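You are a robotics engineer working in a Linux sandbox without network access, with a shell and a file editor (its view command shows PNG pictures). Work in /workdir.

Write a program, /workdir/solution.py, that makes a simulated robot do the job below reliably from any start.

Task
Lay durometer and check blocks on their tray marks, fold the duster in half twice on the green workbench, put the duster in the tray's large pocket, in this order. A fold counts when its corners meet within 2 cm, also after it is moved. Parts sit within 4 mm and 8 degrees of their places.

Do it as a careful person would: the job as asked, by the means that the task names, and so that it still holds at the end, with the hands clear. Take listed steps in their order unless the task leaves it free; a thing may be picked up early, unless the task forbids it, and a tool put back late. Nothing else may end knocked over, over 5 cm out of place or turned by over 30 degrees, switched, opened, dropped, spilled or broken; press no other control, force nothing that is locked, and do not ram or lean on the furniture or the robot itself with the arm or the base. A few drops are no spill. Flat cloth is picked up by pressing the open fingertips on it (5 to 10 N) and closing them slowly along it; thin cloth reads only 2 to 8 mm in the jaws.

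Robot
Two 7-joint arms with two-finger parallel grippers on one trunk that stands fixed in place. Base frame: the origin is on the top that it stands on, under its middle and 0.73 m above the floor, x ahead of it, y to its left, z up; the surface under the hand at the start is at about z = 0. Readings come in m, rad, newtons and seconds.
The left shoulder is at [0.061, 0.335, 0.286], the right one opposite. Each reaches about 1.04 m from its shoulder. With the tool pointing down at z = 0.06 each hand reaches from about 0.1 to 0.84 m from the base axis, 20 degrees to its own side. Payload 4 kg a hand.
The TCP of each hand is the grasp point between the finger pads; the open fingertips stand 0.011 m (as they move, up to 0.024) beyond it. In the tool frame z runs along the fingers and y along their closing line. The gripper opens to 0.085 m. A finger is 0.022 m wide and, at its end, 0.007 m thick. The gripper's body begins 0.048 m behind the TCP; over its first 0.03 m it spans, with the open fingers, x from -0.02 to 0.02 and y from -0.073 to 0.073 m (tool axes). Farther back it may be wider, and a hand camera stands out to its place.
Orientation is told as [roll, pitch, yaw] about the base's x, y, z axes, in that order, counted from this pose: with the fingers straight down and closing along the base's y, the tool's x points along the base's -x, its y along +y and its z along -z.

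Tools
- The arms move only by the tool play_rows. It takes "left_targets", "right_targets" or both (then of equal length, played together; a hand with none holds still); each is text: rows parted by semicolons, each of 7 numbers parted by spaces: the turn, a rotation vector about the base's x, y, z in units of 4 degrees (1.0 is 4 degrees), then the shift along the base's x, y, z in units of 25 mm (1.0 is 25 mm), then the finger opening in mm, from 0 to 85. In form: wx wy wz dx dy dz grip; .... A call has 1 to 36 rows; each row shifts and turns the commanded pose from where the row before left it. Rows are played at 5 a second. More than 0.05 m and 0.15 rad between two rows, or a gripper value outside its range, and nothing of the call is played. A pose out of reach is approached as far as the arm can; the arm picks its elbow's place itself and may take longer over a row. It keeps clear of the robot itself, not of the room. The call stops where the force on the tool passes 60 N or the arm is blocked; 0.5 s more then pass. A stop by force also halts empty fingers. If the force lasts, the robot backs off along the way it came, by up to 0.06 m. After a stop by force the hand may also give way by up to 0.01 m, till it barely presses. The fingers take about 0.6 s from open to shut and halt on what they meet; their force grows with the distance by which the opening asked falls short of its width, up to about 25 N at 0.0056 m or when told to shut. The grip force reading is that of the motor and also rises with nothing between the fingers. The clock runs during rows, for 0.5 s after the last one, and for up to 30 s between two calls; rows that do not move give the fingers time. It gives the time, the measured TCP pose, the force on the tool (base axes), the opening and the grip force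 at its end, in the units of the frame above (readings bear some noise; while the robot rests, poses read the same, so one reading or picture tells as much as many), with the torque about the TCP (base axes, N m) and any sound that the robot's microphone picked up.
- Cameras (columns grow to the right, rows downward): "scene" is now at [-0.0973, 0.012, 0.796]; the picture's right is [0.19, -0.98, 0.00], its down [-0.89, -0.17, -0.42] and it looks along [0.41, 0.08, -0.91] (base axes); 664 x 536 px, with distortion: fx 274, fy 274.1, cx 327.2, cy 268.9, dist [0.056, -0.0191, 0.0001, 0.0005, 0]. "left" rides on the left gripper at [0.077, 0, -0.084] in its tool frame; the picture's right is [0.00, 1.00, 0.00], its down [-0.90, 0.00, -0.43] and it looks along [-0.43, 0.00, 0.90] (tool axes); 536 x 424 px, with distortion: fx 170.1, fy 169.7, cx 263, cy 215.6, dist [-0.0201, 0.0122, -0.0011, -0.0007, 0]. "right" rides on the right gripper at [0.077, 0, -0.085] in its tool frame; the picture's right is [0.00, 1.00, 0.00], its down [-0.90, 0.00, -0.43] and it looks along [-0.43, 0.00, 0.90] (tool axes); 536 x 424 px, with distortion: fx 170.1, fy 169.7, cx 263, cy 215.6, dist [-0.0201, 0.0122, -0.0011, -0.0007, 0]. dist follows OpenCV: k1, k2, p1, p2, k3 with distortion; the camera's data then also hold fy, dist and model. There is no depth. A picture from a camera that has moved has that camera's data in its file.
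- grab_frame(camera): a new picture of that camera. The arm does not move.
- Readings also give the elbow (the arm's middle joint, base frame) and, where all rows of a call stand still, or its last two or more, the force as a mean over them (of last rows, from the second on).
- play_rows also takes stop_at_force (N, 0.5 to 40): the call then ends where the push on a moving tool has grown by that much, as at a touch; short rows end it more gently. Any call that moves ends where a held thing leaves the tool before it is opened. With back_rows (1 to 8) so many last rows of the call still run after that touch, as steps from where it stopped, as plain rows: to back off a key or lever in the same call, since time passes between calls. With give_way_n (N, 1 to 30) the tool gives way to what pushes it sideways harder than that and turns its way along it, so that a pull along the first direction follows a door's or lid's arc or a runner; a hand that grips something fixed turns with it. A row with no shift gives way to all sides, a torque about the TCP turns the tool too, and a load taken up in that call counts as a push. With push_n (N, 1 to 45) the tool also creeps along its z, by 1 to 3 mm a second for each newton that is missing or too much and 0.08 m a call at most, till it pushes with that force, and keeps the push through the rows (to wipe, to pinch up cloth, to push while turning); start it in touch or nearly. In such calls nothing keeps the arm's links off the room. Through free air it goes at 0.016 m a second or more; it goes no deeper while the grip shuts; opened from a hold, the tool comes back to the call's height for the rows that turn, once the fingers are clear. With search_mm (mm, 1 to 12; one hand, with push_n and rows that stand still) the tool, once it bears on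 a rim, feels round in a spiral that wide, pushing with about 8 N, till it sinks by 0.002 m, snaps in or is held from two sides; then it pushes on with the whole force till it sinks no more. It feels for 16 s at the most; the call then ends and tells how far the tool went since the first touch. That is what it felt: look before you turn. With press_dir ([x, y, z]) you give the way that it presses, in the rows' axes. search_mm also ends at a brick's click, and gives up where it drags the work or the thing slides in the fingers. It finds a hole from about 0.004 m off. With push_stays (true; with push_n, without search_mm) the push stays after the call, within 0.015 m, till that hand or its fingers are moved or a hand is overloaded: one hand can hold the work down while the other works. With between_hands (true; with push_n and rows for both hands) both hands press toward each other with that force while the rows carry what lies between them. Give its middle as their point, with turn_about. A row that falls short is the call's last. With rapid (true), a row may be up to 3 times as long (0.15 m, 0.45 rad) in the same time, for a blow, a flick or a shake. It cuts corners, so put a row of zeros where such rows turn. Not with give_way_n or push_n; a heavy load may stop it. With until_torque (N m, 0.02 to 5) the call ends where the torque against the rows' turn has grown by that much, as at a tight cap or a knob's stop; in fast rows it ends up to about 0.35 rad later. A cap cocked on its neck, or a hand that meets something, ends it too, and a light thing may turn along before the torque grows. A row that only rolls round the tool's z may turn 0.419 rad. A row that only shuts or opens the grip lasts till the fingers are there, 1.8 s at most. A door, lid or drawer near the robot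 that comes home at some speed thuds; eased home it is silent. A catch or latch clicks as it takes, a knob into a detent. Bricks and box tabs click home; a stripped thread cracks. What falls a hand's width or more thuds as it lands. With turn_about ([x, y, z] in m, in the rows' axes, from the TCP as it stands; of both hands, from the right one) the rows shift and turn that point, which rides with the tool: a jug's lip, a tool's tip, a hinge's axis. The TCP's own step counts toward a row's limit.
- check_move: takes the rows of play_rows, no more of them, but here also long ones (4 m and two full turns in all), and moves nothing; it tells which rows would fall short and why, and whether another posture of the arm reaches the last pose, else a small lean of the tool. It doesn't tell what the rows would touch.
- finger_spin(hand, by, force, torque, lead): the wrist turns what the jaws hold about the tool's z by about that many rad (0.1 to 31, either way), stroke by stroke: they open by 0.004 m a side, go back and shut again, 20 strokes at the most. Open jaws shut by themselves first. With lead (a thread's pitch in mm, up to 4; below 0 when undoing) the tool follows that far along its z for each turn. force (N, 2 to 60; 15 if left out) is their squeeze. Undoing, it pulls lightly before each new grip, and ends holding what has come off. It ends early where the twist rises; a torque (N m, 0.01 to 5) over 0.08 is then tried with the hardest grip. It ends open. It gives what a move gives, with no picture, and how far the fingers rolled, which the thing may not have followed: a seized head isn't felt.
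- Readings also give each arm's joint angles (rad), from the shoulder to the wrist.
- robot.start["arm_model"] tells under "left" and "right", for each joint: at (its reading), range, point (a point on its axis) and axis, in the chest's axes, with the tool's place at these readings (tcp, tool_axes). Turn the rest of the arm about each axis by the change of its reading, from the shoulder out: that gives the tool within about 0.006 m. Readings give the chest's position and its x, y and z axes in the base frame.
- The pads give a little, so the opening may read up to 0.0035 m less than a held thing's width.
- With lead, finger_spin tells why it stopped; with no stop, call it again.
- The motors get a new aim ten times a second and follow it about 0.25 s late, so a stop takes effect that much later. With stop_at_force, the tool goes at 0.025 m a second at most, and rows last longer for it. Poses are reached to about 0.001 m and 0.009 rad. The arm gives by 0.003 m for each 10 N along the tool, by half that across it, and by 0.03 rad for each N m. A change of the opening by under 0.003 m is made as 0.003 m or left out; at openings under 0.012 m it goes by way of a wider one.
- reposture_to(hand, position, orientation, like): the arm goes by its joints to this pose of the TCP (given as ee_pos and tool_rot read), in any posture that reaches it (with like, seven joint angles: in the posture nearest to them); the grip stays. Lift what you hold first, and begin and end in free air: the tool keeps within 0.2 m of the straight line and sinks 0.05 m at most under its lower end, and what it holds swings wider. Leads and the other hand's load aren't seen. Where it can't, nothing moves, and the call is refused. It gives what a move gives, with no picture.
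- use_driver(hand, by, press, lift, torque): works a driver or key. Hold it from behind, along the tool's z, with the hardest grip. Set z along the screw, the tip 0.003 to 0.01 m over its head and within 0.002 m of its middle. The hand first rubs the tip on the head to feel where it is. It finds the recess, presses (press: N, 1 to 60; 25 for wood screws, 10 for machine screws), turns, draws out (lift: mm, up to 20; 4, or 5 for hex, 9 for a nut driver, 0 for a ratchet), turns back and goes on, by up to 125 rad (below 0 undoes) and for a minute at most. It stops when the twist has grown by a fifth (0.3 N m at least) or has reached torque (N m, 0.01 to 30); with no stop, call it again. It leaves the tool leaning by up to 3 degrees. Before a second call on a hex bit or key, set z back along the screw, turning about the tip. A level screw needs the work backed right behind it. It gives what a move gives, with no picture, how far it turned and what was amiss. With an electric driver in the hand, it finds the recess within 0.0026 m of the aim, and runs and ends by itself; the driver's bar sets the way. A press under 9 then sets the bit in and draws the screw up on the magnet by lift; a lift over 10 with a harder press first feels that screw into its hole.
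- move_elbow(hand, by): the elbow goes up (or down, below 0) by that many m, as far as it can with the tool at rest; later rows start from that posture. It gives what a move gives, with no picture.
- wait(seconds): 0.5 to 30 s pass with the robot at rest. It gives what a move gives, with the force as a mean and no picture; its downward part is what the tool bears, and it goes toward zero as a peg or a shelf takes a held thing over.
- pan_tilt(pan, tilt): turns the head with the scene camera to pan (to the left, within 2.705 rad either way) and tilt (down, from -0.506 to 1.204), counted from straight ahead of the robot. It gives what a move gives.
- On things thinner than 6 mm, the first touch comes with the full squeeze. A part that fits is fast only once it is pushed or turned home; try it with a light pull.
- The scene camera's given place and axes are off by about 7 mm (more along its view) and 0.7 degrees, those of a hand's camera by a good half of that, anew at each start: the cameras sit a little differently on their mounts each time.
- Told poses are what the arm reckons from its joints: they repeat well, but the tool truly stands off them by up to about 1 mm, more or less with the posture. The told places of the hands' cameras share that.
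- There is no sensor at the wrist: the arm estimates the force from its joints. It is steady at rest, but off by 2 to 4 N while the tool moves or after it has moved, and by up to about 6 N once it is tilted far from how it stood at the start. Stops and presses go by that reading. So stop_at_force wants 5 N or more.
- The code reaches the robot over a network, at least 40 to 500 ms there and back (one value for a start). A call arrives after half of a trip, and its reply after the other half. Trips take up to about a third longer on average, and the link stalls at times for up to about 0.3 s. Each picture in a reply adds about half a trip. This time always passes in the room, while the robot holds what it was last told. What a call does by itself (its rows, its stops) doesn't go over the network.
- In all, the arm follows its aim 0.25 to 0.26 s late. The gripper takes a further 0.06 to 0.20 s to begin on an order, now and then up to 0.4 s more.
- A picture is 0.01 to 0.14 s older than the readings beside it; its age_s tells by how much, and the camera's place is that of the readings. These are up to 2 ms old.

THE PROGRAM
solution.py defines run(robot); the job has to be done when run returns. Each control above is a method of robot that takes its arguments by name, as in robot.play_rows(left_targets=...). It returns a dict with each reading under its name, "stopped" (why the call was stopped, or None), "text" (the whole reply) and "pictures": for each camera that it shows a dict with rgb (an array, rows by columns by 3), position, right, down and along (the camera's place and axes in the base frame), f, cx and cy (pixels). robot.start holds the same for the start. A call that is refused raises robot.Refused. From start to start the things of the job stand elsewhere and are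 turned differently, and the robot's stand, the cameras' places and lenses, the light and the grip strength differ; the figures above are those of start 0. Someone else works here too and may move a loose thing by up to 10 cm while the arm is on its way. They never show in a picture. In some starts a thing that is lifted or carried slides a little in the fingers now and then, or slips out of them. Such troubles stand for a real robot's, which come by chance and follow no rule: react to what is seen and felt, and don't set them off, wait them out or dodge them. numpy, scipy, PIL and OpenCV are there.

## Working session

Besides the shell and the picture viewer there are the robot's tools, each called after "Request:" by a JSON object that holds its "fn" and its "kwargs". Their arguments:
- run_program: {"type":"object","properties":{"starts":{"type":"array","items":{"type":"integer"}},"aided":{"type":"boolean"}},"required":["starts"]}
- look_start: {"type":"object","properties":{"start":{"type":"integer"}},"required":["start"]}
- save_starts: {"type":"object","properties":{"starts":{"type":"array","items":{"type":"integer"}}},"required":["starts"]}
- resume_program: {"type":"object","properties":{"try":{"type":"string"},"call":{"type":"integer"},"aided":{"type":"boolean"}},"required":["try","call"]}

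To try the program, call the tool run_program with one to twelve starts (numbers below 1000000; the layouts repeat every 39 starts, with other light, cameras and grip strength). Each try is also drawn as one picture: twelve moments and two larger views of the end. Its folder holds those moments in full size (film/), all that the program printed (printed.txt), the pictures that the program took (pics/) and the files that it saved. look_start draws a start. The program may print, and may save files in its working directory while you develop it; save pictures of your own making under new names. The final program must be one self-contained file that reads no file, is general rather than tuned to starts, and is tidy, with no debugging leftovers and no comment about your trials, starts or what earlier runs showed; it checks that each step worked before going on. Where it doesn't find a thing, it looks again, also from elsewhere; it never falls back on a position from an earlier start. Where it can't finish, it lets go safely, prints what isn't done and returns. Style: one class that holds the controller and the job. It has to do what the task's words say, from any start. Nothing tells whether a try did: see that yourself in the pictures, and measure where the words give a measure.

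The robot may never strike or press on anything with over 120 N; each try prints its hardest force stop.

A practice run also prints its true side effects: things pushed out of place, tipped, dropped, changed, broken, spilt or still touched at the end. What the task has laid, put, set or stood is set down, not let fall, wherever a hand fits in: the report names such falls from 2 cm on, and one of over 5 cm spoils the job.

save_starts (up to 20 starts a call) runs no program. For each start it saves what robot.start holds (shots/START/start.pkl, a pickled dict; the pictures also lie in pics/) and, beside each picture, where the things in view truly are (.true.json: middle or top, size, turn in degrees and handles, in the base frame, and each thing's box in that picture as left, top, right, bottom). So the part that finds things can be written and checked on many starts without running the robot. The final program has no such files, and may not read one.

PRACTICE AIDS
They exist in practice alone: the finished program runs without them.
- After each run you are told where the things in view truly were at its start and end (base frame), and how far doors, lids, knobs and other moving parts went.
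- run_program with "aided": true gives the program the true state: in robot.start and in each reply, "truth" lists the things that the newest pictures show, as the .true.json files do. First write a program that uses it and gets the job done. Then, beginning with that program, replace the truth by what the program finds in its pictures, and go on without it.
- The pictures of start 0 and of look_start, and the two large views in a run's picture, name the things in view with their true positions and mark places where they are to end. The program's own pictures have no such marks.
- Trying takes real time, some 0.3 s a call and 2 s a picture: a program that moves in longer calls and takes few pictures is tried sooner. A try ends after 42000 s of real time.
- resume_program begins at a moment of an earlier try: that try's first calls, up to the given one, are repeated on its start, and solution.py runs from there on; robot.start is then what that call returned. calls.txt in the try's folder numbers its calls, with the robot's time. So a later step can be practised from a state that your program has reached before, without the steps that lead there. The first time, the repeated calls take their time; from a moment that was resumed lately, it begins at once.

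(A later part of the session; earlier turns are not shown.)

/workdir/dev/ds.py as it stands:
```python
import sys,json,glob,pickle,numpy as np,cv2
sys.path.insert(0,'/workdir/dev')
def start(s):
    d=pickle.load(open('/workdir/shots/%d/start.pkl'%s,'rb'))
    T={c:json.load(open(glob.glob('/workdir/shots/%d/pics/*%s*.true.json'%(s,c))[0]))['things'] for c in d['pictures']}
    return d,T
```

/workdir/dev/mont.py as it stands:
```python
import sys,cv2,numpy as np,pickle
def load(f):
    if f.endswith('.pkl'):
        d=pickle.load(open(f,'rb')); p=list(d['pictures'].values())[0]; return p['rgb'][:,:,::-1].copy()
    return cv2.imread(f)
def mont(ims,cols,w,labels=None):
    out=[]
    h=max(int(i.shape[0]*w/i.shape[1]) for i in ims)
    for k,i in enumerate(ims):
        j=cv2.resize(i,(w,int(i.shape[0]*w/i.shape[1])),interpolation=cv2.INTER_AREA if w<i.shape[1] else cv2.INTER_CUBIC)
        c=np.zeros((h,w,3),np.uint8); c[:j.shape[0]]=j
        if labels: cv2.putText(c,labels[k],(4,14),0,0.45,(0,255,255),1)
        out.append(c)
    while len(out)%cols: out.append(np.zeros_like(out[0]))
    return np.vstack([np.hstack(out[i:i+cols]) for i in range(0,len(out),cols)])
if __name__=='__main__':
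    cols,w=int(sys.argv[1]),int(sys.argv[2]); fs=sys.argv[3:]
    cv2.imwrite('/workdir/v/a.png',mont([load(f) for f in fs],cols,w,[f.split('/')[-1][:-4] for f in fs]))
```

```bash
cd /workdir && cat src/d_vision.py
```

```text
    # --------------------------------------------------------------- cameras

    def view(self, camera, picture, gain=1.0):
        """A picture with its camera's pose, corrected by what is known of the mount."""
        axes = Rotation.from_matrix([picture["right"], picture["down"], picture["along"]])
        mount = self.mounts[camera]
        lens = [picture["f"], picture.get("fy", picture["f"]), picture["cx"], picture["cy"], *picture.get("dist", [0] * 5)]
        return View((picture["rgb"] * (gain / 255)).astype(np.float32), picture["position"] + axes.inv().apply(mount[:3]),
                    (Rotation.from_rotvec(mount[3:]) * axes).as_matrix(), lens)

    def look(self, camera):
        return self.view(camera, self.robot.grab_frame(camera=camera)["pictures"][camera], self.gains[camera])

    def balance(self, camera, picture):
        """The gains that give the bench its standard colour in this camera."""
        plan = plan_view(self.view(camera, picture), (0.3, 0.0), (0.2, 0.4), 0.0, 0.005)
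        red, green, blue = np.moveaxis(plan.rgb, -1, 0)
        return BENCH_RGB / np.median(plan.rgb[(green > 0.93 * red) & (green > 1.12 * blue) & (green > 0.2)], axis=0)

    def viewpoint(self, hand, point, z, yaw=None, ahead=CAMERA_OFFSET):
        """A waypoint at height z from which the point lies so far beside the tool's axis, on the camera's side."""
        now, axis, options = self.pose(hand)[3], -normal(towards(self.azimuth(hand, point))), []
        for turn in self.easy_yaw(hand, point) + np.linspace(-2.2, 2.2, 15) if yaw is None else [yaw]:
            for lean in sorted(np.arange(-0.7, 0.71, 0.1), key=abs):
                axes = attitude(turn, lean * axis)
                beside = at(point, 0.0) - ahead * axes[:, 0]
                position = beside + axes[:, 2] * (z - beside[2]) / axes[2, 2]
                strain = self.strain(hand, position, lean * axis)
                options.append((100 * strain + abs(lean) + 0.1 * abs(turn - now), way(position, turn, None, lean * axis)))
                if strain == 0:
                    break
        return min(options, key=lambda option: option[0])[1]

    def look_at(self, hand, point, z, yaw=None, ahead=CAMERA_OFFSET):
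        """Takes a picture of the point with one hand, while the other makes room."""
        other = HANDS[hand == "left"]
        self.travel({hand: self.viewpoint(hand, point, z, yaw, ahead), **self.parking(other)})
        return self.look(hand)

    def calibrate(self, hand, point, z):
        """Finds how the hand's camera sits on its mount, from labels at height z seen from several sides."""
        easy, sightings = self.easy_yaw(hand, point), []
        stations = [(-1.9, 0.02, 0.10), (-0.9, 0.11, 0.08), (0.0, 0.02, 0.14), (0.9, 0.077, 0.08), (1.9, 0.05, 0.10)]
        for turn, ahead, height in stations[::1 if self.pose(hand)[3] < easy else -1]:
            view = self.look_at(hand, point, height, easy + turn, ahead)
            for colour in BLOCKS:
                label = self.label(view, colour, point, z, 0.055)
                if label is not None:
                    sightings.append((colour, view, view.axes @ (at(label, z) - view.place)))

        def misses(mount):
            hits = {}
            for colour, view, ray in sightings:
                place = view.place + view.axes.T @ mount[:3]
                ray = view.axes.T @ Rotation.from_rotvec(mount[3:]).inv().apply(ray)
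                hits.setdefault(colour, []).append(place[:2] + ray[:2] * (z - place[2]) / ray[2])
            return np.concatenate([(hit - np.mean(hit, axis=0)).ravel() for hit in hits.values()])

        if len(sightings) >= 4:
            doubt = np.array([0.003] * 3 + [0.005] * 3)
            fit = least_squares(lambda x: np.append(misses(x * doubt) / 0.0003, x), np.zeros(6), loss="soft_l1", f_scale=2)
            if np.median(np.abs(misses(fit.x * doubt))) < 0.0005:
                self.mounts[hand] += fit.x * doubt
                self.calibrated.add(hand)

    # ------------------------------------------------ finding parts and marks

    def lettered(self, view, colour, near, z, reach):
        """The nearest patch of a colour that bears white lettering: its map, its outline and its ink."""
        plan = plan_view(view, near, reach + 0.03, z, 0.001)
        found = patches(plan, grown(plan, grown(plan, coloured(plan, colour), -0.001), 0.001), 0.0003, 0.003)
        for patch in sorted(found, key=lambda patch: distance(plan.grid[patch].mean(0), near)):
            middle = plan.grid[patch].mean(0)
            fine = plan_view(view, middle, 0.04, z, 0.0004)
            body = coloured(fine, colour) & (outside(fine.grid, plan.grid[patch]) < 0.003)
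            body = grown(fine, grown(fine, body, -0.0005), 0.0005)
            if distance(middle, near) > reach or body.sum() < 1000:
                continue
            depth = -outside(fine.grid, fine.grid[rim(fine, body)])
            ground = np.median(fine.rgb[body], axis=0)
            pale = fine.rgb[..., ground.argmin()] / (fine.rgb[..., ground.argmax()] + 0.03)
            pale = (pale - np.median(pale[body])) * (depth > 0.0015)
            peak = np.percentile(pale[depth > 0.0015], 96)
            if peak > 0.18:
                return fine, rim(fine, depth > 0) & grown(fine, body, 0.001), np.clip(pale - 0.5 * peak, 0, peak / 2)
        return None

    def lettering(self, plan, ink):
        """The middle of a line of lettering and the line's direction."""
        points, weights = plan.grid[ink > 0], ink[ink > 0]
        inside = np.ones(len(points), bool)
        for _ in range(3):
            middle, axis = np.average(points[inside], axis=0, weights=weights[inside]), main_axis(points[inside], weights[inside])
            inside = (np.abs((points - middle) @ frame(heading(axis)).T) < (0.016, 0.007)).all(1)
        return middle, heading(axis)

    def label(self, view, colour, near, z, reach):
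        found = self.lettered(view, colour, near, z, reach)
        return self.lettering(found[0], found[2])[0] if found else None

    def square(self, view, colour, near, base, height, reach):
        """The place of a check block, or with no height of its mark, from its outline and lettering."""
        top = base + height
        found = self.lettered(view, colour, near, top, reach)
        if found is None:
            return None
        plan, outline, ink = found
        edge = plan.grid[outline]

        def misses(x):
            corners = rectangle(x[:2], BLOCK.width / 2, x[2])
            return np.append(outside(edge, np.vstack([corners, along_ray(view, corners, base, top)])) - x[3], 3 * x[3])

        middle, angle = self.lettering(plan, ink)
        fit = least_squares(misses, [*middle, angle, 0.0], x_scale=[1, 1, 50, 1], loss="cauchy", f_scale=0.0004)
        point, angle = fit.x[:2], fit.x[2]
        if np.median(np.abs(fit.fun)) > 0.001 or distance(point, middle) > 0.005:
            return None
        # In a label such as "40 A" the space lies just past the middle.
        along, across = np.moveaxis((plan.grid - point) @ frame(angle).T, -1, 0)
        before, after = (ink[(np.abs(along - place) < 0.0015) & (np.abs(across) < 0.007)].sum() for place in (-0.0023, 0.0023))
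        return Place(point, angle if before > after else wrap(angle + PI), base)

    def disc(self, view, centre, z):
        """The middle of a pale disc of the dial's size about here, if there is one."""
        spokes = np.array([towards(angle) for angle in np.linspace(0, 2 * PI, 90, endpoint=False)])
        radii = DIAL_RADIUS + np.arange(-0.003, 0.003, 0.0001)
        for _ in range(2):
            points = centre + spokes[:, None] * radii[:, None]
            pixels = project(view, np.dstack([points, np.full(points.shape[:2], z)])).astype(np.float32)
            pale = cv2.remap(view.rgb, pixels, None, cv2.INTER_CUBIC).min(-1)
            edge = points[np.arange(len(spokes)), 5 + (pale[:, :-10] - pale[:, 10:]).argmax(1)]
            fit = least_squares(lambda x: distance(edge, x) - x[2], [*centre, DIAL_RADIUS], loss="cauchy", f_scale=0.0002)
            centre = fit.x[:2]
        self.dbg2 = (np.mean(np.abs(fit.fun) < 0.0005), fit.x[2])
        return centre if np.mean(np.abs(fit.fun) < 0.0005) > 0.55 else None

    def durometer(self, view, near, base, reach):
        """The durometer's place, from its dial and its neck."""
        top = base + SHAPES["durometer"].height
        plan = plan_view(view, near, reach + 0.08, top, 0.001)
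        radii = np.hypot(*np.mgrid[-28:29, -28:29]) * plan.step
        face, ring = (radii < DIAL_RADIUS - 0.001) * 1.0, (np.abs(radii - DIAL_RADIUS - 0.003) < 0.002) * 1.0
        dial_like = cv2.filter2D(plan.rgb.min(-1), -1, face / face.sum() - ring / ring.sum())
        dial_like[distance(plan.grid, near) > reach + DIAL_OFFSET] = 0
        for _ in range(6):
            guess = plan.grid.reshape(-1, 2)[dial_like.argmax()]
            dial = self.disc(view, guess, top)
            axis = None if dial is None else self.neck(view, dial, base)
            if axis is not None:
                return Place(dial + DIAL_OFFSET * axis, heading(axis), base)
            dial_like[distance(plan.grid, guess) < 0.015] = 0
        return None

    def neck(self, view, dial, base):
        """The direction in which a teal neck leaves the dial. Its side shows too, so it is mapped at half its height."""
        plan = plan_view(view, dial, 0.07, base + 0.013, 0.001)
        ring = (np.abs(distance(plan.grid, dial) - 0.047) < 0.011) & plan.seen
        red, green, blue = plan.rgb[ring].T
        teal = (green + blue - 2 * red) / (green + 0.1)
        teal = np.clip(teal - max(np.median(teal) + 0.05, 0.06), 0, 0.07) * coloured(plan, "neck")[ring]
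        spokes = plan.grid[ring] - dial
        spokes /= np.linalg.norm(spokes, axis=1)[:, None]
        axis = max((towards(angle) for angle in np.arange(0, 2 * PI, 0.1)), key=lambda axis: teal[spokes @ axis > 0.96].sum())
        self.dbg3 = teal[spokes @ axis > 0.98].mean() if (spokes @ axis > 0.98).any() else 0
        if teal[spokes @ axis > 0.98].sum() < 12:
            return None
        return unit(teal[spokes @ axis > 0.87] @ spokes[spokes @ axis > 0.87])

    def keyhole(self, view, near, reach):
        """The place of the durometer's mark, from the disc and neck of its pale outline."""
        plan = plan_view(view, near, reach + 0.06, RECESS_FLOOR, 0.0007)
        for patch in patches(plan, coloured(plan, "white"), 0.0018, 0.004):
            depth = cv2.distanceTransform(patch.astype(np.uint8), cv2.DIST_L2, 5) * plan.step
            if abs(depth.max() - DIAL_RADIUS) > 0.003 or share_around(plan, patch, coloured(plan, "dark")) < 0.6:
                continue
            disc = self.disc(view, plan.grid.reshape(-1, 2)[depth.argmax()], RECESS_FLOOR)
            neck = [] if disc is None else plan.grid[patch & (np.abs(distance(plan.grid, disc) - 0.036) < 0.008)]
            if len(neck) > 300:
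                axis = unit(neck.mean(0) - disc)
                return Place(disc + DIAL_OFFSET * axis, heading(axis), RECESS_FLOOR)
        return None

    def part(self, view, name, near, base=0.0, reach=0.12):
        if name == "durometer":
            return self.durometer(view, near, base, reach)
        return self.square(view, name, near, base, BLOCK.height, reach)

    def mark(self, view, name, near, reach=0.12):
        if name == "durometer":
            return self.keyhole(view, near, reach)
        return self.square(view, name, near, RECESS_FLOOR, 0.0, reach)

    # ------------------------------------------------------------- overview

    def overview(self, view, z=0.01):
        return plan_view(view, (0.3, 0.0), (0.5, 0.85), z, 0.003)

    def find_bench(self, view):
        plan = self.overview(view, 0.0)
        red, green, blue = np.moveaxis(cv2.blur(plan.rgb, (3, 3)), -1, 0)
        top = grown(plan, (green - red > 0.036) & (green - blue > 0.1) & (green > 0.42), -0.009)
        points = plan.grid[np.any(patches(plan, top, 0.015), axis=0)]
        self.bench = rectangle((points.min(0) + points.max(0)) / 2, np.ptp(points, axis=0) / 2 + 0.012, 0.0)

    def find_heap(self, view):
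        """The outline of the duster, wherever it lies on the bench outside the tray."""
        plan = self.overview(view)
        cloth = coloured(plan, "orange") & (outside(plan.grid, self.bench) < 0.02)
        if self.tray:
            cloth &= outside(plan.grid, self.tray_outline()) > 0.015
        found = patches(plan, grown(plan, grown(plan, cloth, -0.003), 0.003), 0.005)
        if found:
            self.heap = cv2.convexHull(plan.grid[found[0]].astype(np.float32))[:, 0].astype(float)
        return bool(found)

    def find_tray(self, view):
        """Finds the tray by its three coloured marks, which lie in a row on the dark foam."""
        plan = self.overview(view, RECESS_FLOOR)
        on_bench = outside(plan.grid, self.bench) < 0.02
        spots = [[plan.grid[patch].mean(0) for patch in patches(plan, coloured(plan, colour) & on_bench, 0.00008, 0.002)]
                 for colour in BLOCKS]
        span = distance(MARKS["yellow"], MARKS["blue"])
        rows = [(abs(distance(first, last) - span) + distance((first + last) / 2, middle), middle, last - first)
                for first in spots[0] for middle in spots[1] for last in spots[2]]
        if not rows or min(row[0] for row in rows) > 0.016:
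            return False
        _, middle, axis = min(rows, key=lambda row: row[0])
        self.note_mark("red", Place(middle, heading(axis), RECESS_FLOOR))
        return True

    def note_mark(self, name, mark):
        self.tray = Place(mark.point - MARKS[name] @ frame(mark.angle), mark.angle, 0.0)

    def in_tray(self, point):
        return self.tray.point + point @ frame(self.tray.angle)

    def tray_outline(self):
        return rectangle(self.tray.point, TRAY_HALF, self.tray.angle)

    def candidates(self, view, name):
        """Where the part may lie, the likeliest place first."""
        plan = self.overview(view)
        mask = coloured(plan, name) if name in BLOCKS else coloured(plan, "teal") & ~grown(plan, coloured(plan, "blue"), 0.009)
        mask &= outside(plan.grid, self.bench) < 0.01
        green, found = coloured(plan, "green"), []
        for patch in patches(plan, mask, 0.0001, 0.004):
            point, area = plan.grid[patch].mean(0), patch.sum() * plan.step ** 2
            if distance(point, self.in_tray(MARKS[name])) > 0.025:
                found.append((min(area / 0.0007, 1.0) * (0.15 + share_around(plan, patch, green, 0.006, 0.015)), point))
        return [point for score, point in sorted(found, key=lambda entry: -entry[0]) if score > 0.08]
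```

```bash
cd /workdir && cat src/e_parts.py
```

```text
    def survey(self):
        """Finds the bench, the tray, the duster and, roughly, the parts."""
        view = self.view("scene", self.robot.start["pictures"]["scene"], self.gains["scene"])
        self.find_bench(view)
        self.find_marks(view)
        self.find_heap(view)
        for name in SHAPES:
            for point in self.candidates(view, name)[:1]:
                self.places[name] = Place(point, 0.0, 0.0)

    def views(self, hand, points):
        """Pictures of the bench, from the head and then from the hand above each of the points."""
        yield self.look("scene")
        for point in points:
            yield self.look_at(hand, point, 0.24, ahead=0.03)
            yield self.look("scene")

    def find_marks(self, view):
        if not self.find_tray(view):
            points = [SHOULDER["left"][:2] + 0.4 * towards(angle) for angle in (-0.2, -0.8, 0.3)]
            if not any(self.find_tray(view) for view in self.views("left", points)):
                raise Setback("the tray was not found")

    # ----------------------------------------------------------------- parts

    def search(self, name):
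        """Finds a part and measures it from close by."""
        points = [SHOULDER["right"][:2] + r * towards(angle) for r, angle in
                  ((0.25, -0.6), (0.4, 0.0), (0.3, 0.9), (0.58, 0.8), (0.42, -0.5))]
        tried = []
        for view in self.views("right", points):
            self.find_heap(view)
            for point in self.candidates(view, name)[:2]:
                if all(distance(point, other) > 0.03 for other in tried):
                    tried.append(point)
                    place = self.measure(self.nearest_hand(point), name, Place(point, 0.0, self.support(point)))
                    if place:
                        return place
        raise Setback("it was not found")

    def nearest_hand(self, point):
        return "left" if self.radius("left", point) < 0.6 else "right"

    def support(self, point):
        return POCKET_FLOOR if outside(point, self.tray_outline()) < 0 else 0.0

    def measure(self, hand, name, place, yaw=None):
        """The part's place as seen from right above it, followed if it has moved."""
        for _ in range(3):
            self.sight = self.look_at(hand, place.point, place.base + 0.085, yaw)
            seen = self.part(self.sight, name, place.point, place.base)
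            if seen is None or outside(seen.point, self.bench) > 0:
                return None
            settled, place = distance(seen.point, place.point) < 0.025, seen
            self.places[name] = place
            if settled:
                return place
        return None

    def grasp_pose(self, name, place, grasp):
        """Where the TCP is when the fingers hold the part."""
        shape = SHAPES[name]
        tilt = grasp.pitch * normal(towards(grasp.yaw))
        height = (shape.grip_height if grasp.final else 0.004) + 0.011 * abs(math.sin(grasp.pitch))
        middle = at(place.point + shape.grip_along * towards(place.angle), place.base + height + 0.005)
        return middle - attitude(grasp.yaw, tilt)[:, 2] * (tip_depth(1000 * shape.width) - 0.005), tilt

    def grasps(self, name, place):
        """The ways to take the part, best first. A final one lets the left hand lay it on its mark."""
        shape = SHAPES[name]
        plan = plan_view(self.sight, place.point, 0.06, place.base + 0.015, 0.001)
        things = coloured(plan, "orange", *(BLOCKS if name == "durometer" else ("teal", *set(BLOCKS) - {name})))
        middle, options = place.point + shape.grip_along * towards(place.angle), []
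        for hand in HANDS:
            for quarter in range(0, 4, 2 if name == "durometer" else 1):
                yaw = self.yaw_for(hand, middle, place.angle + quarter * PI / 2, 2 * PI)
                local = np.abs((plan.grid - middle) @ frame(yaw).T)
                crowded = things[(local[..., 0] < 0.014) & (np.abs(local[..., 1] - shape.width / 2 - 0.011) < 0.008)].mean()
                axis = normal(towards(yaw))
                tilt = max((self.lean(hand, at(middle, z), axis) for z in (0.03, 0.09)), key=np.linalg.norm)
                pitch = tilt @ axis
                final = hand == "left" and pitch == 0 and quarter % 2 == 0
                cost = 2 * abs(pitch) + (0.4 * quarter if final else 1.0) + 6 * crowded
                cost += 100 * self.strain(hand, at(middle, 0.03), tilt) + 0.05 * abs(yaw - self.pose(hand)[3])
                cost += 3 * max(0.0, abs(yaw - self.easy_yaw(hand, middle)) - 2.2)
                cost += 3 * (distance(middle, SHOULDER[HANDS[hand == "left"]]) < 0.22)
                options.append((cost, Grasp(hand, yaw, pitch, final)))
        return [grasp for _, grasp in sorted(options)]

    def pick(self, name, place, choice):
        """Takes the part and lifts it a little."""
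        for _ in range(3):
            grasp = self.grasps(name, place)[choice]
            hand, before = grasp.hand, place
            place = self.measure(hand, name, place, grasp.yaw)
            if place is None:
                raise Setback("it was lost from sight")
            change = wrap(place.angle - before.angle)
            if distance(place.point, before.point) < 0.012 and abs(change) < 0.2:
                break
        else:
            raise Setback("it does not lie still")
        grasp = grasp._replace(yaw=grasp.yaw + change)
        shape = SHAPES[name]
        goal, tilt = self.grasp_pose(name, place, grasp)
        if not self.move({hand: [way(goal + 0.05 * UP, grasp.yaw, 1000 * shape.width + 16, tilt), way(goal + 0.024 * UP, tilt=tilt)]}):
            raise Setback("the hand does not get to it")
        if not self.move({hand: way(goal, tilt=tilt)}, stop_at_force=12):
            raise Setback("the fingers met something")
        self.move({hand: way(grip=0)})
        pose = self.pose(hand)
        offset = np.array([(place.point - pose[:2]) @ towards(pose[3]), place.base - pose[2]])
        hold = Hold(hand, name, grasp.pitch, offset, wrap(round((place.angle - grasp.yaw) / (PI / 2)) * PI / 2))
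        self.check_hold(hold)
        self.hold = hold
        self.move({hand: way(pose[:3] + 0.03 * UP, tilt=tilt)}, step=0.02)
        self.check_hold(hold)
        return hold, grasp.final

    def holds(self, hold):
        return abs(self.width(hold.hand) - SHAPES[hold.name].width) < 0.004

    def check_hold(self, hold):
        if not self.holds(hold):
            raise Setback("it is not in the fingers")

    def held_at(self, hold, point, base, yaw):
        """The waypoint that brings the held part's underside to this point and height."""
        return way(at(point - hold.offset[0] * towards(yaw), base - hold.offset[1]), yaw, None, hold.pitch * normal(towards(yaw)))

    def route(self, hand, start, goal, margin):
        """The corners of a short way that does not lead over the duster, and the way's cost."""
        vias = np.stack(np.meshgrid(np.arange(0.14, 0.6, 0.03), np.arange(-0.5, 0.5, 0.03)), -1).reshape(-1, 2)
        vias = np.vstack([(start + goal) / 2, vias[outside(vias, self.bench) < -0.04]])
        parts = np.linspace(0, 1, 12)[:, None, None]
        points = np.concatenate([start + parts * (vias - start), vias + parts * (goal - vias)])
        radii = self.radius(hand, points)
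        inner, outer = min(0.28, *self.radius(hand, [start, goal])), max(0.66, *self.radius(hand, [start, goal]))
        barred = (radii < inner - 0.005) | (radii > outer + 0.005) | (distance(points, POSTS[0]) < 0.16)
        over = np.clip(margin - outside(points, self.heap), 0, None).max(0) if self.heap is not None else 0 * vias[:, 0]
        costs = distance(start, vias) + distance(vias, goal) + 10 * barred.any(0) + 10 * np.minimum(over, 0.06)
        best = np.argmin(costs)
        return vias[best], over[best] > 0.01, costs[best]

    def carry(self, hold, goal, yaw):
        """Carries the held part low over the bench."""
        hand, now = hold.hand, self.pose(hold.hand)
        start = now[:2] + hold.offset[0] * towards(now[3])
        via, over_heap, _ = self.route(hand, start, goal, SHAPES[hold.name].radius + 0.015)
        share = distance(start, via) / max(distance(start, via) + distance(via, goal), 1e-6)
        middle = self.easy_yaw(hand, via) + (1 - share) * self.twist(hand) + share * (yaw - self.easy_yaw(hand, goal))
        stations = [(start, now[3])] + self.line(hand, start, via, now[3], middle) + self.line(hand, via, goal, middle, yaw)
        path = []
        for point, turn in stations[:-1]:
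            position, _, _, tilt = self.held_at(hold, point, 0.085 if over_heap else CARRY, turn)
            path.append(way(position, turn, None, tilt if self.strain(hand, position, tilt) == 0 else None))
        arrived = self.move({hand: path + [self.held_at(hold, goal, CARRY, yaw)]}, step=0.04, hold=1)
        self.check_hold(hold)
        if not arrived:
            raise Setback("the hand did not get there")

    def free_spot(self, hold, for_hand):
        """A clear spot on the bench that both hands reach, and the yaw to set the part down with."""
        size, start = SHAPES[hold.name].radius, self.position(hold.hand)[:2]
        spots = np.stack(np.meshgrid(np.arange(0.16, 0.56, 0.03), np.arange(-0.33, 0.4, 0.03)), -1).reshape(-1, 2)
        room = [outside(spots, self.tray_outline()) - 0.03, -outside(spots, self.bench) - 0.025]
        room += [distance(spots, post) - 0.15 for post in POSTS]
        room += [distance(spots, place.point) - SHAPES[name].radius - 0.025 for name, place in self.places.items() if name != hold.name]
        room += [outside(spots, self.heap) - 0.025] if self.heap is not None else []
        costs = 30 * np.clip(size - np.min(room, axis=0), 0, None) + distance(spots, start)
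        for hand, reach in ((hold.hand, 0.63), (for_hand, 0.58)):
            costs += 20 * np.clip(np.abs(self.radius(hand, spots) - (reach + 0.3) / 2) - (reach - 0.3) / 2, 0, None)
        spot = min(spots[np.argsort(costs)[:25]], key=lambda spot: costs[distance(spots, spot).argmin()]
                   + self.route(hold.hand, start, spot, size + 0.015)[2] - distance(spot, start)
                   + self.route(for_hand, spot, self.in_tray(MARKS[hold.name]), size + 0.015)[2])

        def bother(yaw):
            position, _, _, tilt = self.held_at(hold, spot, 0.02, yaw)
            awkward = abs(wrap(yaw + hold.turn - self.easy_yaw(for_hand, spot)))
            return abs(yaw - self.pose(hold.hand)[3]) + 5 * max(0.0, awkward - 1.6) + 200 * self.strain(hold.hand, position, tilt)

        return spot, min(self.easy_yaw(hold.hand, spot) + np.linspace(-2.2, 2.2, 45), key=bother)

    def lower(self, hold, point, base, yaw):
        """Lowers the held part until it bears on something, and tells at what height that was."""
        self.move({hold.hand: self.held_at(hold, point, base + 0.014, yaw)}, hold=1)
        self.check_hold(hold)
        self.move({hold.hand: self.held_at(hold, point, base - 0.002, yaw)}, stop_at_force=8, step=0.003)
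        return self.position(hold.hand)[2] + hold.offset[1]

    def let_go(self, hand):
        pose, self.hold = self.pose(hand), None
        opening = min(85.0, max(20.0, 1000 * self.width(hand) + 11))
        self.move({hand: [way(grip=opening), way(pose[:3] + 0.05 * UP, tilt=pose[4:])]}, step=0.03)

    def hand_over(self, hold):
        """Sets the part down where the left hand can take it."""
        spot, yaw = self.free_spot(hold, "left")
        self.carry(hold, spot, yaw)
        self.lower(hold, spot, 0.0, yaw)
        self.let_go(hold.hand)
        self.places[hold.name] = Place(spot, yaw + hold.turn, 0.0)

    def insert(self, hold, feel):
        """Lays the held part into the recess of its mark."""
        hand, name = hold.hand, hold.name
        for _ in range(3):
            point = self.in_tray(MARKS[name])
            yaw = self.yaw_for(hand, point, self.tray.angle - hold.turn, 2 * PI)
            self.carry(hold, point + (CAMERA_OFFSET + hold.offset[0]) * towards(yaw), yaw)
            view = self.look(hand)
            mark = self.mark(view, name, point)
            if mark is None:
                self.find_marks(self.look("scene"))
                continue
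            self.note_mark(name, mark)
            if distance(mark.point, point) < 0.02:
                break
        else:
            raise Setback("its mark was not found")
        yaw += wrap(mark.angle - hold.turn - yaw)
        self.move({hand: self.held_at(hold, mark.point, CARRY, yaw)})
        base = self.lower(hold, mark.point, RECESS_FLOOR, yaw)
        if base > RECESS_FLOOR + 0.004 and feel:
            self.move({hand: way()}, push_n=10, search_mm=5)
            base = self.position(hand)[2] + hold.offset[1]
        if base > RECESS_FLOOR + 0.004:
            raise Setback("it does not go into its recess")
        self.let_go(hand)
        self.places[name] = mark

    def seated(self, name):
        """Whether the part lies on the floor of its recess."""
        mark = self.places[name]
        yaw = self.yaw_for("left", mark.point, mark.angle)
        place = self.measure("left", name, mark, yaw)
        return place is not None and distance(place.point, mark.point) < 0.003 and abs(wrap(place.angle - mark.angle)) < 0.1

    def lay(self, name):
        """Takes one part to its mark."""
        place, insertions, mishaps = None, 0, 0
        for _ in range(12):
            try:
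                place = place or self.search(name)
                if name in BLOCKS and "right" not in self.calibrated and 0.3 < self.radius("right", place.point) < 0.56:
                    self.calibrate("right", place.point, place.base + BLOCK.height)
                hold, final = self.pick(name, place, mishaps // 2 % 3)
                if not final:
                    self.hand_over(hold)
                    place, mishaps = self.places[name], 0
                    continue
                insertions += 1
                self.insert(hold, feel=insertions > 1)
                if self.seated(name):
                    return
                raise Setback("it does not sit in its recess")
            except Setback as setback:
                print("%s: %s" % (name, setback))
                mishaps += self.hold is None
                place = self.places[name] if self.recover() else None
        raise Setback("the %s is not on its mark" % name)

    def recover(self):
        """Frees the fingers. True if they held a part, which now stands on the bench."""
        hold = self.hold
        if hold and self.holds(hold):
            try:
                self.hand_over(hold)
                return True
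            except Setback:
                pose = self.pose(hold.hand)
                if self.holds(hold):
                    self.move({hold.hand: way(at(pose, -hold.offset[1]), tilt=pose[4:])}, stop_at_force=8)
        for hand in HANDS:
            if self.position(hand)[2] < 0.07 or self.grip[hand] == 0:
                self.let_go(hand)
        return False

    def lay_parts(self):
        for _ in range(3):
            self.calibrate("left", self.in_tray(MARKS["red"]), RECESS_FLOOR)
            if "left" in self.calibrated:
                break
            self.find_marks(self.look("left"))
        self.find_tray(self.look("left"))
        for name in SHAPES:
            self.lay(name)
```

```bash
cd /workdir && cat dev/x1.py dev/e12.py dev/lib.py dev/lv.py; ls runs | tail -30
```

```text
Job.setup = lambda j: None
def pinch(j, spots, w, t0, t1, press, n=5):
    def P(h, ww, dz):
        p, u, y = spots[h]; th = math.radians(t1 + (t0 - t1) * ww / w); t = -normal(u) * th
        return way(at(p + u * w / 2000, (ww / 2000 + FINGER) * math.sin(th) + dz) - attitude(0, t)[:, 2] * tip_depth(ww), y, ww, t)
    j.move({h: [P(h, w, 0.04), P(h, w, 0.006), P(h, w, -0.002)] for h in spots}, step=[0.045, 0.03, 0.004], hold=1)
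    dz = {h: j.position(h)[2] - P(h, w, 0)[0][2] for h in spots}
    for h in spots: show(j, 'down dz %.1f' % (dz[h] * 1000), h)
    j.move({h: [P(h, ww, dz[h] - press) for ww in np.linspace(w, 6, n + 1)[1:]] + [P(h, 0, dz[h] + 0.001)] for h in spots}, pressing=True, hold=1)
    for h in spots: show(j, 'shut', h)
def run(robot):
    j = Job(robot); j.grip = {h: 22 for h in HANDS}
    w, off, t0, t1, press = VAR
    C = snap(j, 'left', 'pre')
    idx = {'left': [1, 2], 'right': [0, 3]}; U = {'left': unit([-1, -1]), 'right': unit([-1, 1])}; spots = {}
    for h in HANDS:
        u = U[h]; c = C[idx[h], :2]; m = c.mean(0) if h == 'left' else c[1] + [-0.004, 0]; p = m + u * (((c - m) @ u).min() - off)
        spots[h] = (p, u, j.yaw_for(h, p, heading(u) - PI / 2))
    pinch(j, spots, w, t0, t1, press)
    q = {h: j.position(h) for h in HANDS}
    j.move({h: way(q[h] + [-0.02, 0, 0.04]) for h in HANDS}); D = snap(j, 'left', 'up'); snap(j, 'right', 'up')
    wd = {h: j.width(h) for h in HANDS}; held = {h: [mm(c - j.position(h) + [0, 0, 0.025]) for c in D[idx[h]]] for h in HANDS}
    j.move({h: [way(q[h] + [0.01, 0, 0.012]), way(grip=22), way(q[h] + [0.01, 0, 0.015]), way(q[h] + [0.01, 0, 0.03]), way(q[h] + [0.01, 0, 0.08])] for h in HANDS}, step=0.03)
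    E = snap(j, 'left', 'rel'); snap(j, 'right', 'rel')
    for h in HANDS: print(VAR, h, 'w', wd[h], 'held', *held[h], 'gap before', mm(C[idx[h][0]] - C[idx[h][1]]), 'after', mm(E[idx[h][0]] - E[idx[h][1]]), 'bottom at', mm(E[idx[h][1]] - q[h] - [0.01, 0, -q[h][2]]))
def go(b, paths, **kw): b.move({h: [(p, None, None) for p in ps] for h, ps in paths.items()}, **kw)
def letgo(b, hs, w=22, up=0.1):
    q = {h: b.pos(h) for h in hs}
    b.move({h: [(None, None, w), (q[h] + [0, 0, 0.003], None, w), (q[h] + [0, 0, 0.015], None, w), (q[h] + [0, 0, up], None, w)] for h in hs}, step=0.03)
def shop(b, ends, d, L, idx, off, z1):
    hs = list(ends); d = np.array(d, float)
    def at(pts): return {h: [P(ends[h] + d * s, z + 0.024) for s, z in pts] for h in hs}
    q = {h: b.pos(h) for h in hs}
    go(b, {h: [P(q[h][:2] + d * 0.05, 0.12), P(q[h][:2] + d * 0.1, 0.3), P(ends[h] - d * 0.08, L + 0.06)] for h in hs}, step=0.035, hold=3)
    TC(b, 'scene', 'hang')
    go(b, at([(-0.05, L + 0.012), (0.01, L - 0.01), (0.21, L - 0.2)]), step=0.035)
    C = TC(b, 'left', 'half'); b.snap('right', 'half')
    goal = {h: C[idx[h], :2].mean(0) + off[h] for h in hs}
    go(b, {h: [P(goal[h] + d * s, z + 0.024) for s, z in [(0.17, 0.13), (0.13, 0.125), (0.02, z1 + 0.012), (0, z1)]] for h in hs}, step=0.03)
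    TC(b, 'left', 'over')
    letgo(b, hs)
    C = TC(b, 'left', 'fold'); b.snap('right', 'fold')
    return C
def run(robot):
    b = Base(robot); b.grip = {h: 0 for h in HANDS}
    go(b, {h: [b.pos(h) + [0, 0, 0.006]] for h in HANDS}); letgo(b, HANDS)
    C = TC(b, 'left', 'flat')
    U = {'left': unit([-1, -1]), 'right': unit([-1, 1])}; I = {'left': 1, 'right': 0}
    scoop(b, {h: (C[I[h], :2] - 0.004 * U[h], U[h], b.yaw_for(h, C[I[h]], ang(U[h]) - PI / 2)) for h in HANDS}, 40, 0, 0.0015, 0.5, T=0.001, above=0.03, n=3)
    TC(b, 'left', 'pinch')
    C = shop(b, {'left': np.array([0.55, 0.172]), 'right': np.array([0.55, -0.128])}, [-1, 0], 0.30, {'left': [2], 'right': [3]}, {'left': [-0.015, -0.015], 'right': [-0.015, 0.015]}, 0.012)
    u = unit([-1, -1]); c = C[[1, 2], :2]; m = c.mean(0); p = m + u * (((c - m) @ u).min() - 0.004)
    v = np.array([0, -1.0]); pn = np.array([C[2, 0] - 0.14, c[:, 1].max() + 0.004])
    b.move({'left': (P(pn + [-0.02, 0.05], 0.13), 0, 40), 'right': (P(p + [0, -0.05], 0.13), 0.75 * PI, 40)})
    scoop(b, {'right': (p, u, 0.75 * PI), 'left': (pn, v, 0)}, 40, 0, 0.002, 0.5, above=0.03, n=3)
    TC(b, 'left', 'pinch2')
    w = b.pos('right')[0] - b.pos('left')[0]
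    C = shop(b, {'right': np.array([0.53, 0.15]), 'left': np.array([0.53 - w, 0.15])}, [0, -1], 0.31, {'left': [0, 3], 'right': [0, 3]}, {'left': [-0.015 - w, -0.015], 'right': [-0.015, -0.015]}, 0.014)
    m = C[:, :2].mean(0); p = m + [-0.08, -0.166]; v = np.array([0, 1.0])
    b.move({'right': ([0.4, -0.35, 0.25], None, None)}); b.move({'left': (P(p, 0.15), PI, 55)}); TC(b, 'left', 'before')
    scoop(b, {'left': (p, v, PI)}, 55, 0, 0.001, 0.5, T=0.004, above=0.03, n=3)
    q = b.pos('left'); T = np.array([0.367, 0.345])
    go(b, {'left': [q + [0, 0.03, 0.06], q + [0, 0.1, 0.2], P(T + [0, 0.09], 0.22)]}, step=0.03, hold=3); TC(b, 'scene', 'carry')
    go(b, {'left': [P(T + [0, y], z + 0.032) for y, z in [(0.09, 0.15), (0.06, 0.125), (-0.05, 0.025), (-0.065, 0.012)]]}, step=0.03)
    letgo(b, ['left'], 30, 0.15); TC(b, 'left', 'end')
import sys,glob,json,os,pickle
import numpy as np,cv2
np.set_printoptions(precision=4,suppress=True,linewidth=200)
src=''.join(open(f).read() for f in sorted(glob.glob('/workdir/src/[a-y]_*.py')))
exec(compile(src,'sol','exec'),globals())
sys.path.insert(0,'/workdir/dev')
from ds import start
from mont import mont
class Fake:
    def __init__(s,d): s.start=d
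def job(s):
    d,T=start(s); return Job(Fake(d)),d,T
def loadpic(f):
    p=json.load(open(f[:-4]+'.json')); p['rgb']=cv2.imread(f)[:,:,::-1]; return p
def bgr(x): return (np.clip(x,0,1)[:,:,::-1]*255).astype(np.uint8)
def lookv(f):
    d=pickle.load(open('/workdir/runs/'+f,'rb')); j=Job.__new__(Job); j.mounts={d['camera']:d['mount']}; j.state=d['state']
    return j,j.view(d['camera'],d['picture'],d['gain']),d
from lib import *
cols,w=int(sys.argv[1]),int(sys.argv[2]); ims=[];lab=[]
for f in sys.argv[3:]:
    j,v,d=lookv(f); im=d['picture']['rgb'][:,:,::-1].copy()
    for du in [t for t in d.get('truth',[]) if t['name']=='duster']:
        for k,q in enumerate(project(v,np.array(du['own_corners']))): cv2.circle(im,tuple(np.round(q).astype(int)),3,(255,0,0),1)
    ims.append(im[:380,90:610] if im.shape[1]>600 else im[:350]); lab.append(f.replace('start','').replace('look_','')[:-4])
cv2.imwrite('/workdir/v/a.png',mont(ims,cols,w,lab))
009_start1
010_start1
011_start1
012_start1
013_start1
014_start1
015_start1
016_start1
017_start1
018_start1
019_start1
020_start1
021_start1
022_start1
023_start0
023_start1
023_start28
023_start9
024_start0
024_start1
024_start28
024_start9
025_start13
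025_start23
025_start31
025_start36
025_start38
025_start4
025_start7
025_start9
```

```bash
cd /workdir && cat dev/cl.py; cat dev/e6.py; cat dev/x2.py; ls runs/025_start9; tail -5 runs/025_start9/calls.txt | cut -c1-200
```

```text
def ang(u): return math.atan2(u[1], u[0])
def P(p, z): return np.array([p[0], p[1], z])
def tcp_for(b, h, p, w, gap):
    """TCP that puts the fingertips at p, gap above the bench"""
    t = b.lean(h, P(p, 0.025)); z = Rot.from_rotvec([t[0], t[1], 0]).apply([0, 0, -1])
    a = np.linalg.norm(t)
    return P(p, gap + 0.011 * math.sin(a)) - z * tip_depth(w), t
def pinch(b, spec, w=45, above=0.06, push=None, n=5, gap=-0.0005):
    """spec: {hand: (p, closing angle)}"""
    g = {}
    for h, (p, an) in spec.items():
        y = b.yaw_for(h, p, an - PI / 2); q, t = tcp_for(b, h, p, w, 0.006)
        g[h] = [(P(q, above), y, w, t), (q, y, w, t)]
    b.move(g, step=[0.045, 0.03])
    if push: b.fingers({h: 0 for h in spec}, n, pre=2, push_n=push)
    else:
        g = {}
        for h, (p, an) in spec.items():
            g[h] = [(tcp_for(b, h, p, ww, gap)[0], None, ww, tcp_for(b, h, p, ww, gap)[1]) for ww in [w, w] + list(np.linspace(w, 0, n + 1)[1:])]
        b.move(g)
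    for h in spec: b.show('  pinch', h)
def corners(b, tag='', cam='scene'):
    b.snap(cam, tag); d = b.truth('duster')
    if not d: b.snap('left', tag); d = b.truth('duster')
    if not d: b.snap('right', tag); d = b.truth('duster')
    return np.array(d[0]['own_corners']), np.array(d[0]['centre'])
def held(b, h): return b.last[h + '_width'] > 0.0007
def release(b, hs, w=35, up=0.08, d=(0, 0)):
    b.move({h: [(None, None, w), (None, None, w), (None, None, w), (b.pos(h) + [d[0], d[1], up], None, w)] for h in hs}, step=0.03)
def arc(b, ends, u, R, extra=0.02, z1=0.035):
    g = {h: [(P(np.array(e) + u * (R * math.sin(t) + extra * t / 1.57), z1 + (R - z1 + 0.015) * math.cos(t)), None, None) for t in np.linspace(0.13, PI / 2, 12)] for h, e in ends.items()}
    b.move(g, step=0.049)
def sides(C): return [float(np.linalg.norm(C[i] - C[i - 1]).round(3)) for i in range(4)]
def foldpath(a, c, h, z0=0.027, z1=0.034, n=12):
    """TCP points from a to c over a low arch"""
    out = []
    for t in np.linspace(0, 1, n + 1)[1:]:
        out.append(P(np.array(a)[:2] + (np.array(c)[:2] - np.array(a)[:2]) * t, z0 + (z1 - z0) * t + h * math.sin(PI * t) ** 0.8))
    return out
def scoop(b, spec, w=40, tilt=0.0, press=0.002, share=0.5, T=0.0024, n=6, above=0.06):
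    """spec {hand: (outer finger's inner face at start, inward unit, yaw)}"""
    def at(h, ww, lift):
        p, u, y = spec[h]; u = np.array(u); W = ww / 1000
        c = np.array(p) + u * ((w / 1000 - W) * share + W / 2)
        t = np.array([u[1], -u[0]]) * tilt
        z = Rot.from_rotvec([t[0], t[1], 0]).apply([0, 0, -1])
        gap = max((W / 2 + 0.007) * math.sin(tilt), T - W / 2 * math.sin(tilt))
        return (P(c, gap + lift) - z * tip_depth(ww), y, ww, t)
    b.move({h: [at(h, w, above), at(h, w, 0.006)] for h in spec}, step=[0.045, 0.03])
    b.move({h: [at(h, w, -press)] * 2 for h in spec})
    for h in spec: b.show('  down ', h)
    b.move({h: [at(h, ww, -press) for ww in np.linspace(w, 0, n + 1)[1:]] for h in spec})
    for h in spec: b.show('  scoop', h)
def tri(a, c, h, z0=0.027, z1=0.03, n=12):
    return [P(np.array(a)[:2] + (np.array(c)[:2] - np.array(a)[:2]) * t, z0 + (z1 - z0) * t + h * (0.6 * math.sin(PI * t) + 0.4 * (1 - abs(2 * t - 1)))) for t in np.linspace(0, 1, n + 1)[1:]]
def TC(b, cam='left', tag=None):
    if tag: b.snap(cam, tag); r = b.last
    else: r = b.robot.grab_frame(camera=cam)
    C = np.array([t for t in r['truth'] if t['name'] == 'duster'][0]['own_corners'])
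    if tag: say(tag, ' '.join('(%d %d %d)' % tuple((c * 1000).round()) for c in C))
    return C
def run(robot):
    b = Base(robot); b.grip = {h: 0 for h in HANDS}
    C, m = corners(b, 'begin')
    s = {'left': -1, 'right': 1}
    goal = {'left': C[2][:2] + [0.008, -0.009], 'right': C[3][:2] + [0.008, 0.009]}
    b.move({h: [(p, None, None) for p in foldpath(b.pos(h), goal[h], 0.11)] for h in HANDS})
    corners(b, 'over', 'left'); b.snap('right', 'over')
    b.move({h: [(None, None, 30), (b.pos(h) + [0, 0, 0.02], None, 30), (b.pos(h) + [0, 0, 0.12], None, 30)] for h in HANDS}, step=0.03)
    C, m = corners(b, 'fold1', 'left'); b.snap('right', 'fold1')
    print('gaps', (C[1] - C[2]).round(3), (C[0] - C[3]).round(3))
    b.move({'left': ([0.4, 0.42, 0.25], None, None), 'right': ([0.34, -0.15, 0.1], PI, 40)})
    b.snap('scene', 'fold1')
    xm = (C[0][0] + C[3][0]) / 2 + 0.08
    p = np.array([xm, min(C[0][1], C[3][1]) + 0.017])
    pinch(b, {'right': (p, PI / 2)}, 40, n=2, gap=0.001)
    corners(b, 'pinch2', 'right')
    g = np.array([xm, (C[1][1] + C[2][1]) / 2 - 0.01])
    b.move({'right': [(q, None, None) for q in foldpath(b.pos('right'), g, 0.11, z1=0.038)]})
    corners(b, 'over2', 'right'); b.snap('scene', 'over2')
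    b.move({'right': [(None, None, 35), (b.pos('right') + [0, 0, 0.02], None, 35), (b.pos('right') + [0, -0.05, 0.15], None, 35)]}, step=0.03)
    C, m = corners(b, 'fold2', 'right')
    b.move({'right': ([0.4, -0.2, 0.25], None, None), 'left': ([xm, 0.15, 0.1], PI, 50)})
    p = np.array([xm, C[:, 1].max() - 0.02])
    pinch(b, {'left': (p, PI / 2)}, 50, n=2, gap=0.003)
    corners(b, 'pinch3', 'left')
    b.move({'left': [([xm, p[1] - 0.03, 0.1], None, None), ([xm, p[1], 0.24], None, None), ([0.367, 0.235, 0.235], None, None)]}, step=0.03, hold=2)
    corners(b, 'carry')
    b.move({'left': [([0.367, 0.25, 0.19], None, None), ([0.367, 0.29, 0.175], None, None), ([0.367, 0.41, 0.055], None, None), ([0.367, 0.425, 0.042], None, None)]}, step=0.03)
    corners(b, 'in', 'left')
    b.move({'left': [(None, None, 35), (b.pos('left') + [0, 0, 0.02], None, 35), (b.pos('left') + [0, -0.05, 0.15], None, 35)]}, step=0.03)
    corners(b, 'end', 'left')
Job.setup = lambda j: None
def run(robot):
    j = Job(robot); j.grip = {h: 22 for h in HANDS}
    w = 42; C = snap(j, 'left', 'pre')
    idx = {'left': [1, 2], 'right': [0, 3]}; U = {'left': unit([-1, -1]), 'right': unit([-1, 1])}; spots = {}
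    for h in HANDS:
        u = U[h]; p = C[idx[h][1], :2] - u * 0.004
        spots[h] = (p, u, j.yaw_for(h, p, heading(u) - PI / 2))
    def P(h, ww, dz):
        p, u, y = spots[h]; th = math.radians(TH[h]); t = -normal(u) * th
        return way(at(p + u * w / 2000, (ww / 2000 + FINGER) * math.sin(th) + dz) - attitude(0, t)[:, 2] * tip_depth(ww), y, ww, t)
    j.move({h: [P(h, w, 0.04), P(h, w, 0.006), P(h, w, -0.003)] for h in spots}, step=[0.045, 0.03, 0.004], hold=1)
    for ww in (42, 35, 28, 21, 13, 0):
        j.move({h: P(h, ww, -0.003 if ww else 0) for h in spots}, pressing=True, hold=1)
        D = snap(j, 'left', 'w%d' % ww); snap(j, 'right', 'w%d' % ww)
        for h in HANDS:
            u = U[h]; m = spots[h][0] + u * w / 2000
            log(ww, h, 'w', j.width(h), 'dz %.1f' % (1000 * (j.position(h)[2] - P(h, j.width(h) * 1000, 0)[0][2])), 'F', j.state[h + '_contact_force'][2], 'T %.2f' % (np.array(j.state[h + '_wrist_torque'][:2]) @ normal(u)), [mm([(c[:2] - m) @ u, (c[:2] - m) @ normal(u), c[2]]) for c in D[idx[h]]])
    q = {h: j.position(h) for h in HANDS}
    j.move({h: way(q[h] + [-0.02, 0, 0.04]) for h in HANDS}); D = snap(j, 'left', 'up'); snap(j, 'right', 'up')
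    print({h: [mm(c - j.position(h) + [0, 0, 0.025]) for c in D[idx[h]]] for h in HANDS})
calls.txt
film
film.png
log.txt
look_001.pkl
look_002.pkl
look_003.pkl
look_004.pkl
look_005.pkl
look_006.pkl
look_007.pkl
look_008.pkl
look_009.pkl
look_010.pkl
look_011.pkl
look_012.pkl
look_013.pkl
look_014.pkl
look_015.pkl
look_016.pkl
look_017.pkl
look_018.pkl
look_019.pkl
look_020.pkl
look_021.pkl
look_022.pkl
look_023.pkl
look_024.pkl
look_025.pkl
look_026.pkl
look_027.pkl
look_028.pkl
look_029.pkl
look_030.pkl
look_031.pkl
look_032.pkl
look_033.pkl
look_034.pkl
look_035.pkl
pics
printed.txt
solution.py
111 168.3 s play_rows
112 169.4 s play_rows
113 169.5 s grab_frame
114 171.2 s play_rows
115 171.2 s grab_frame
```

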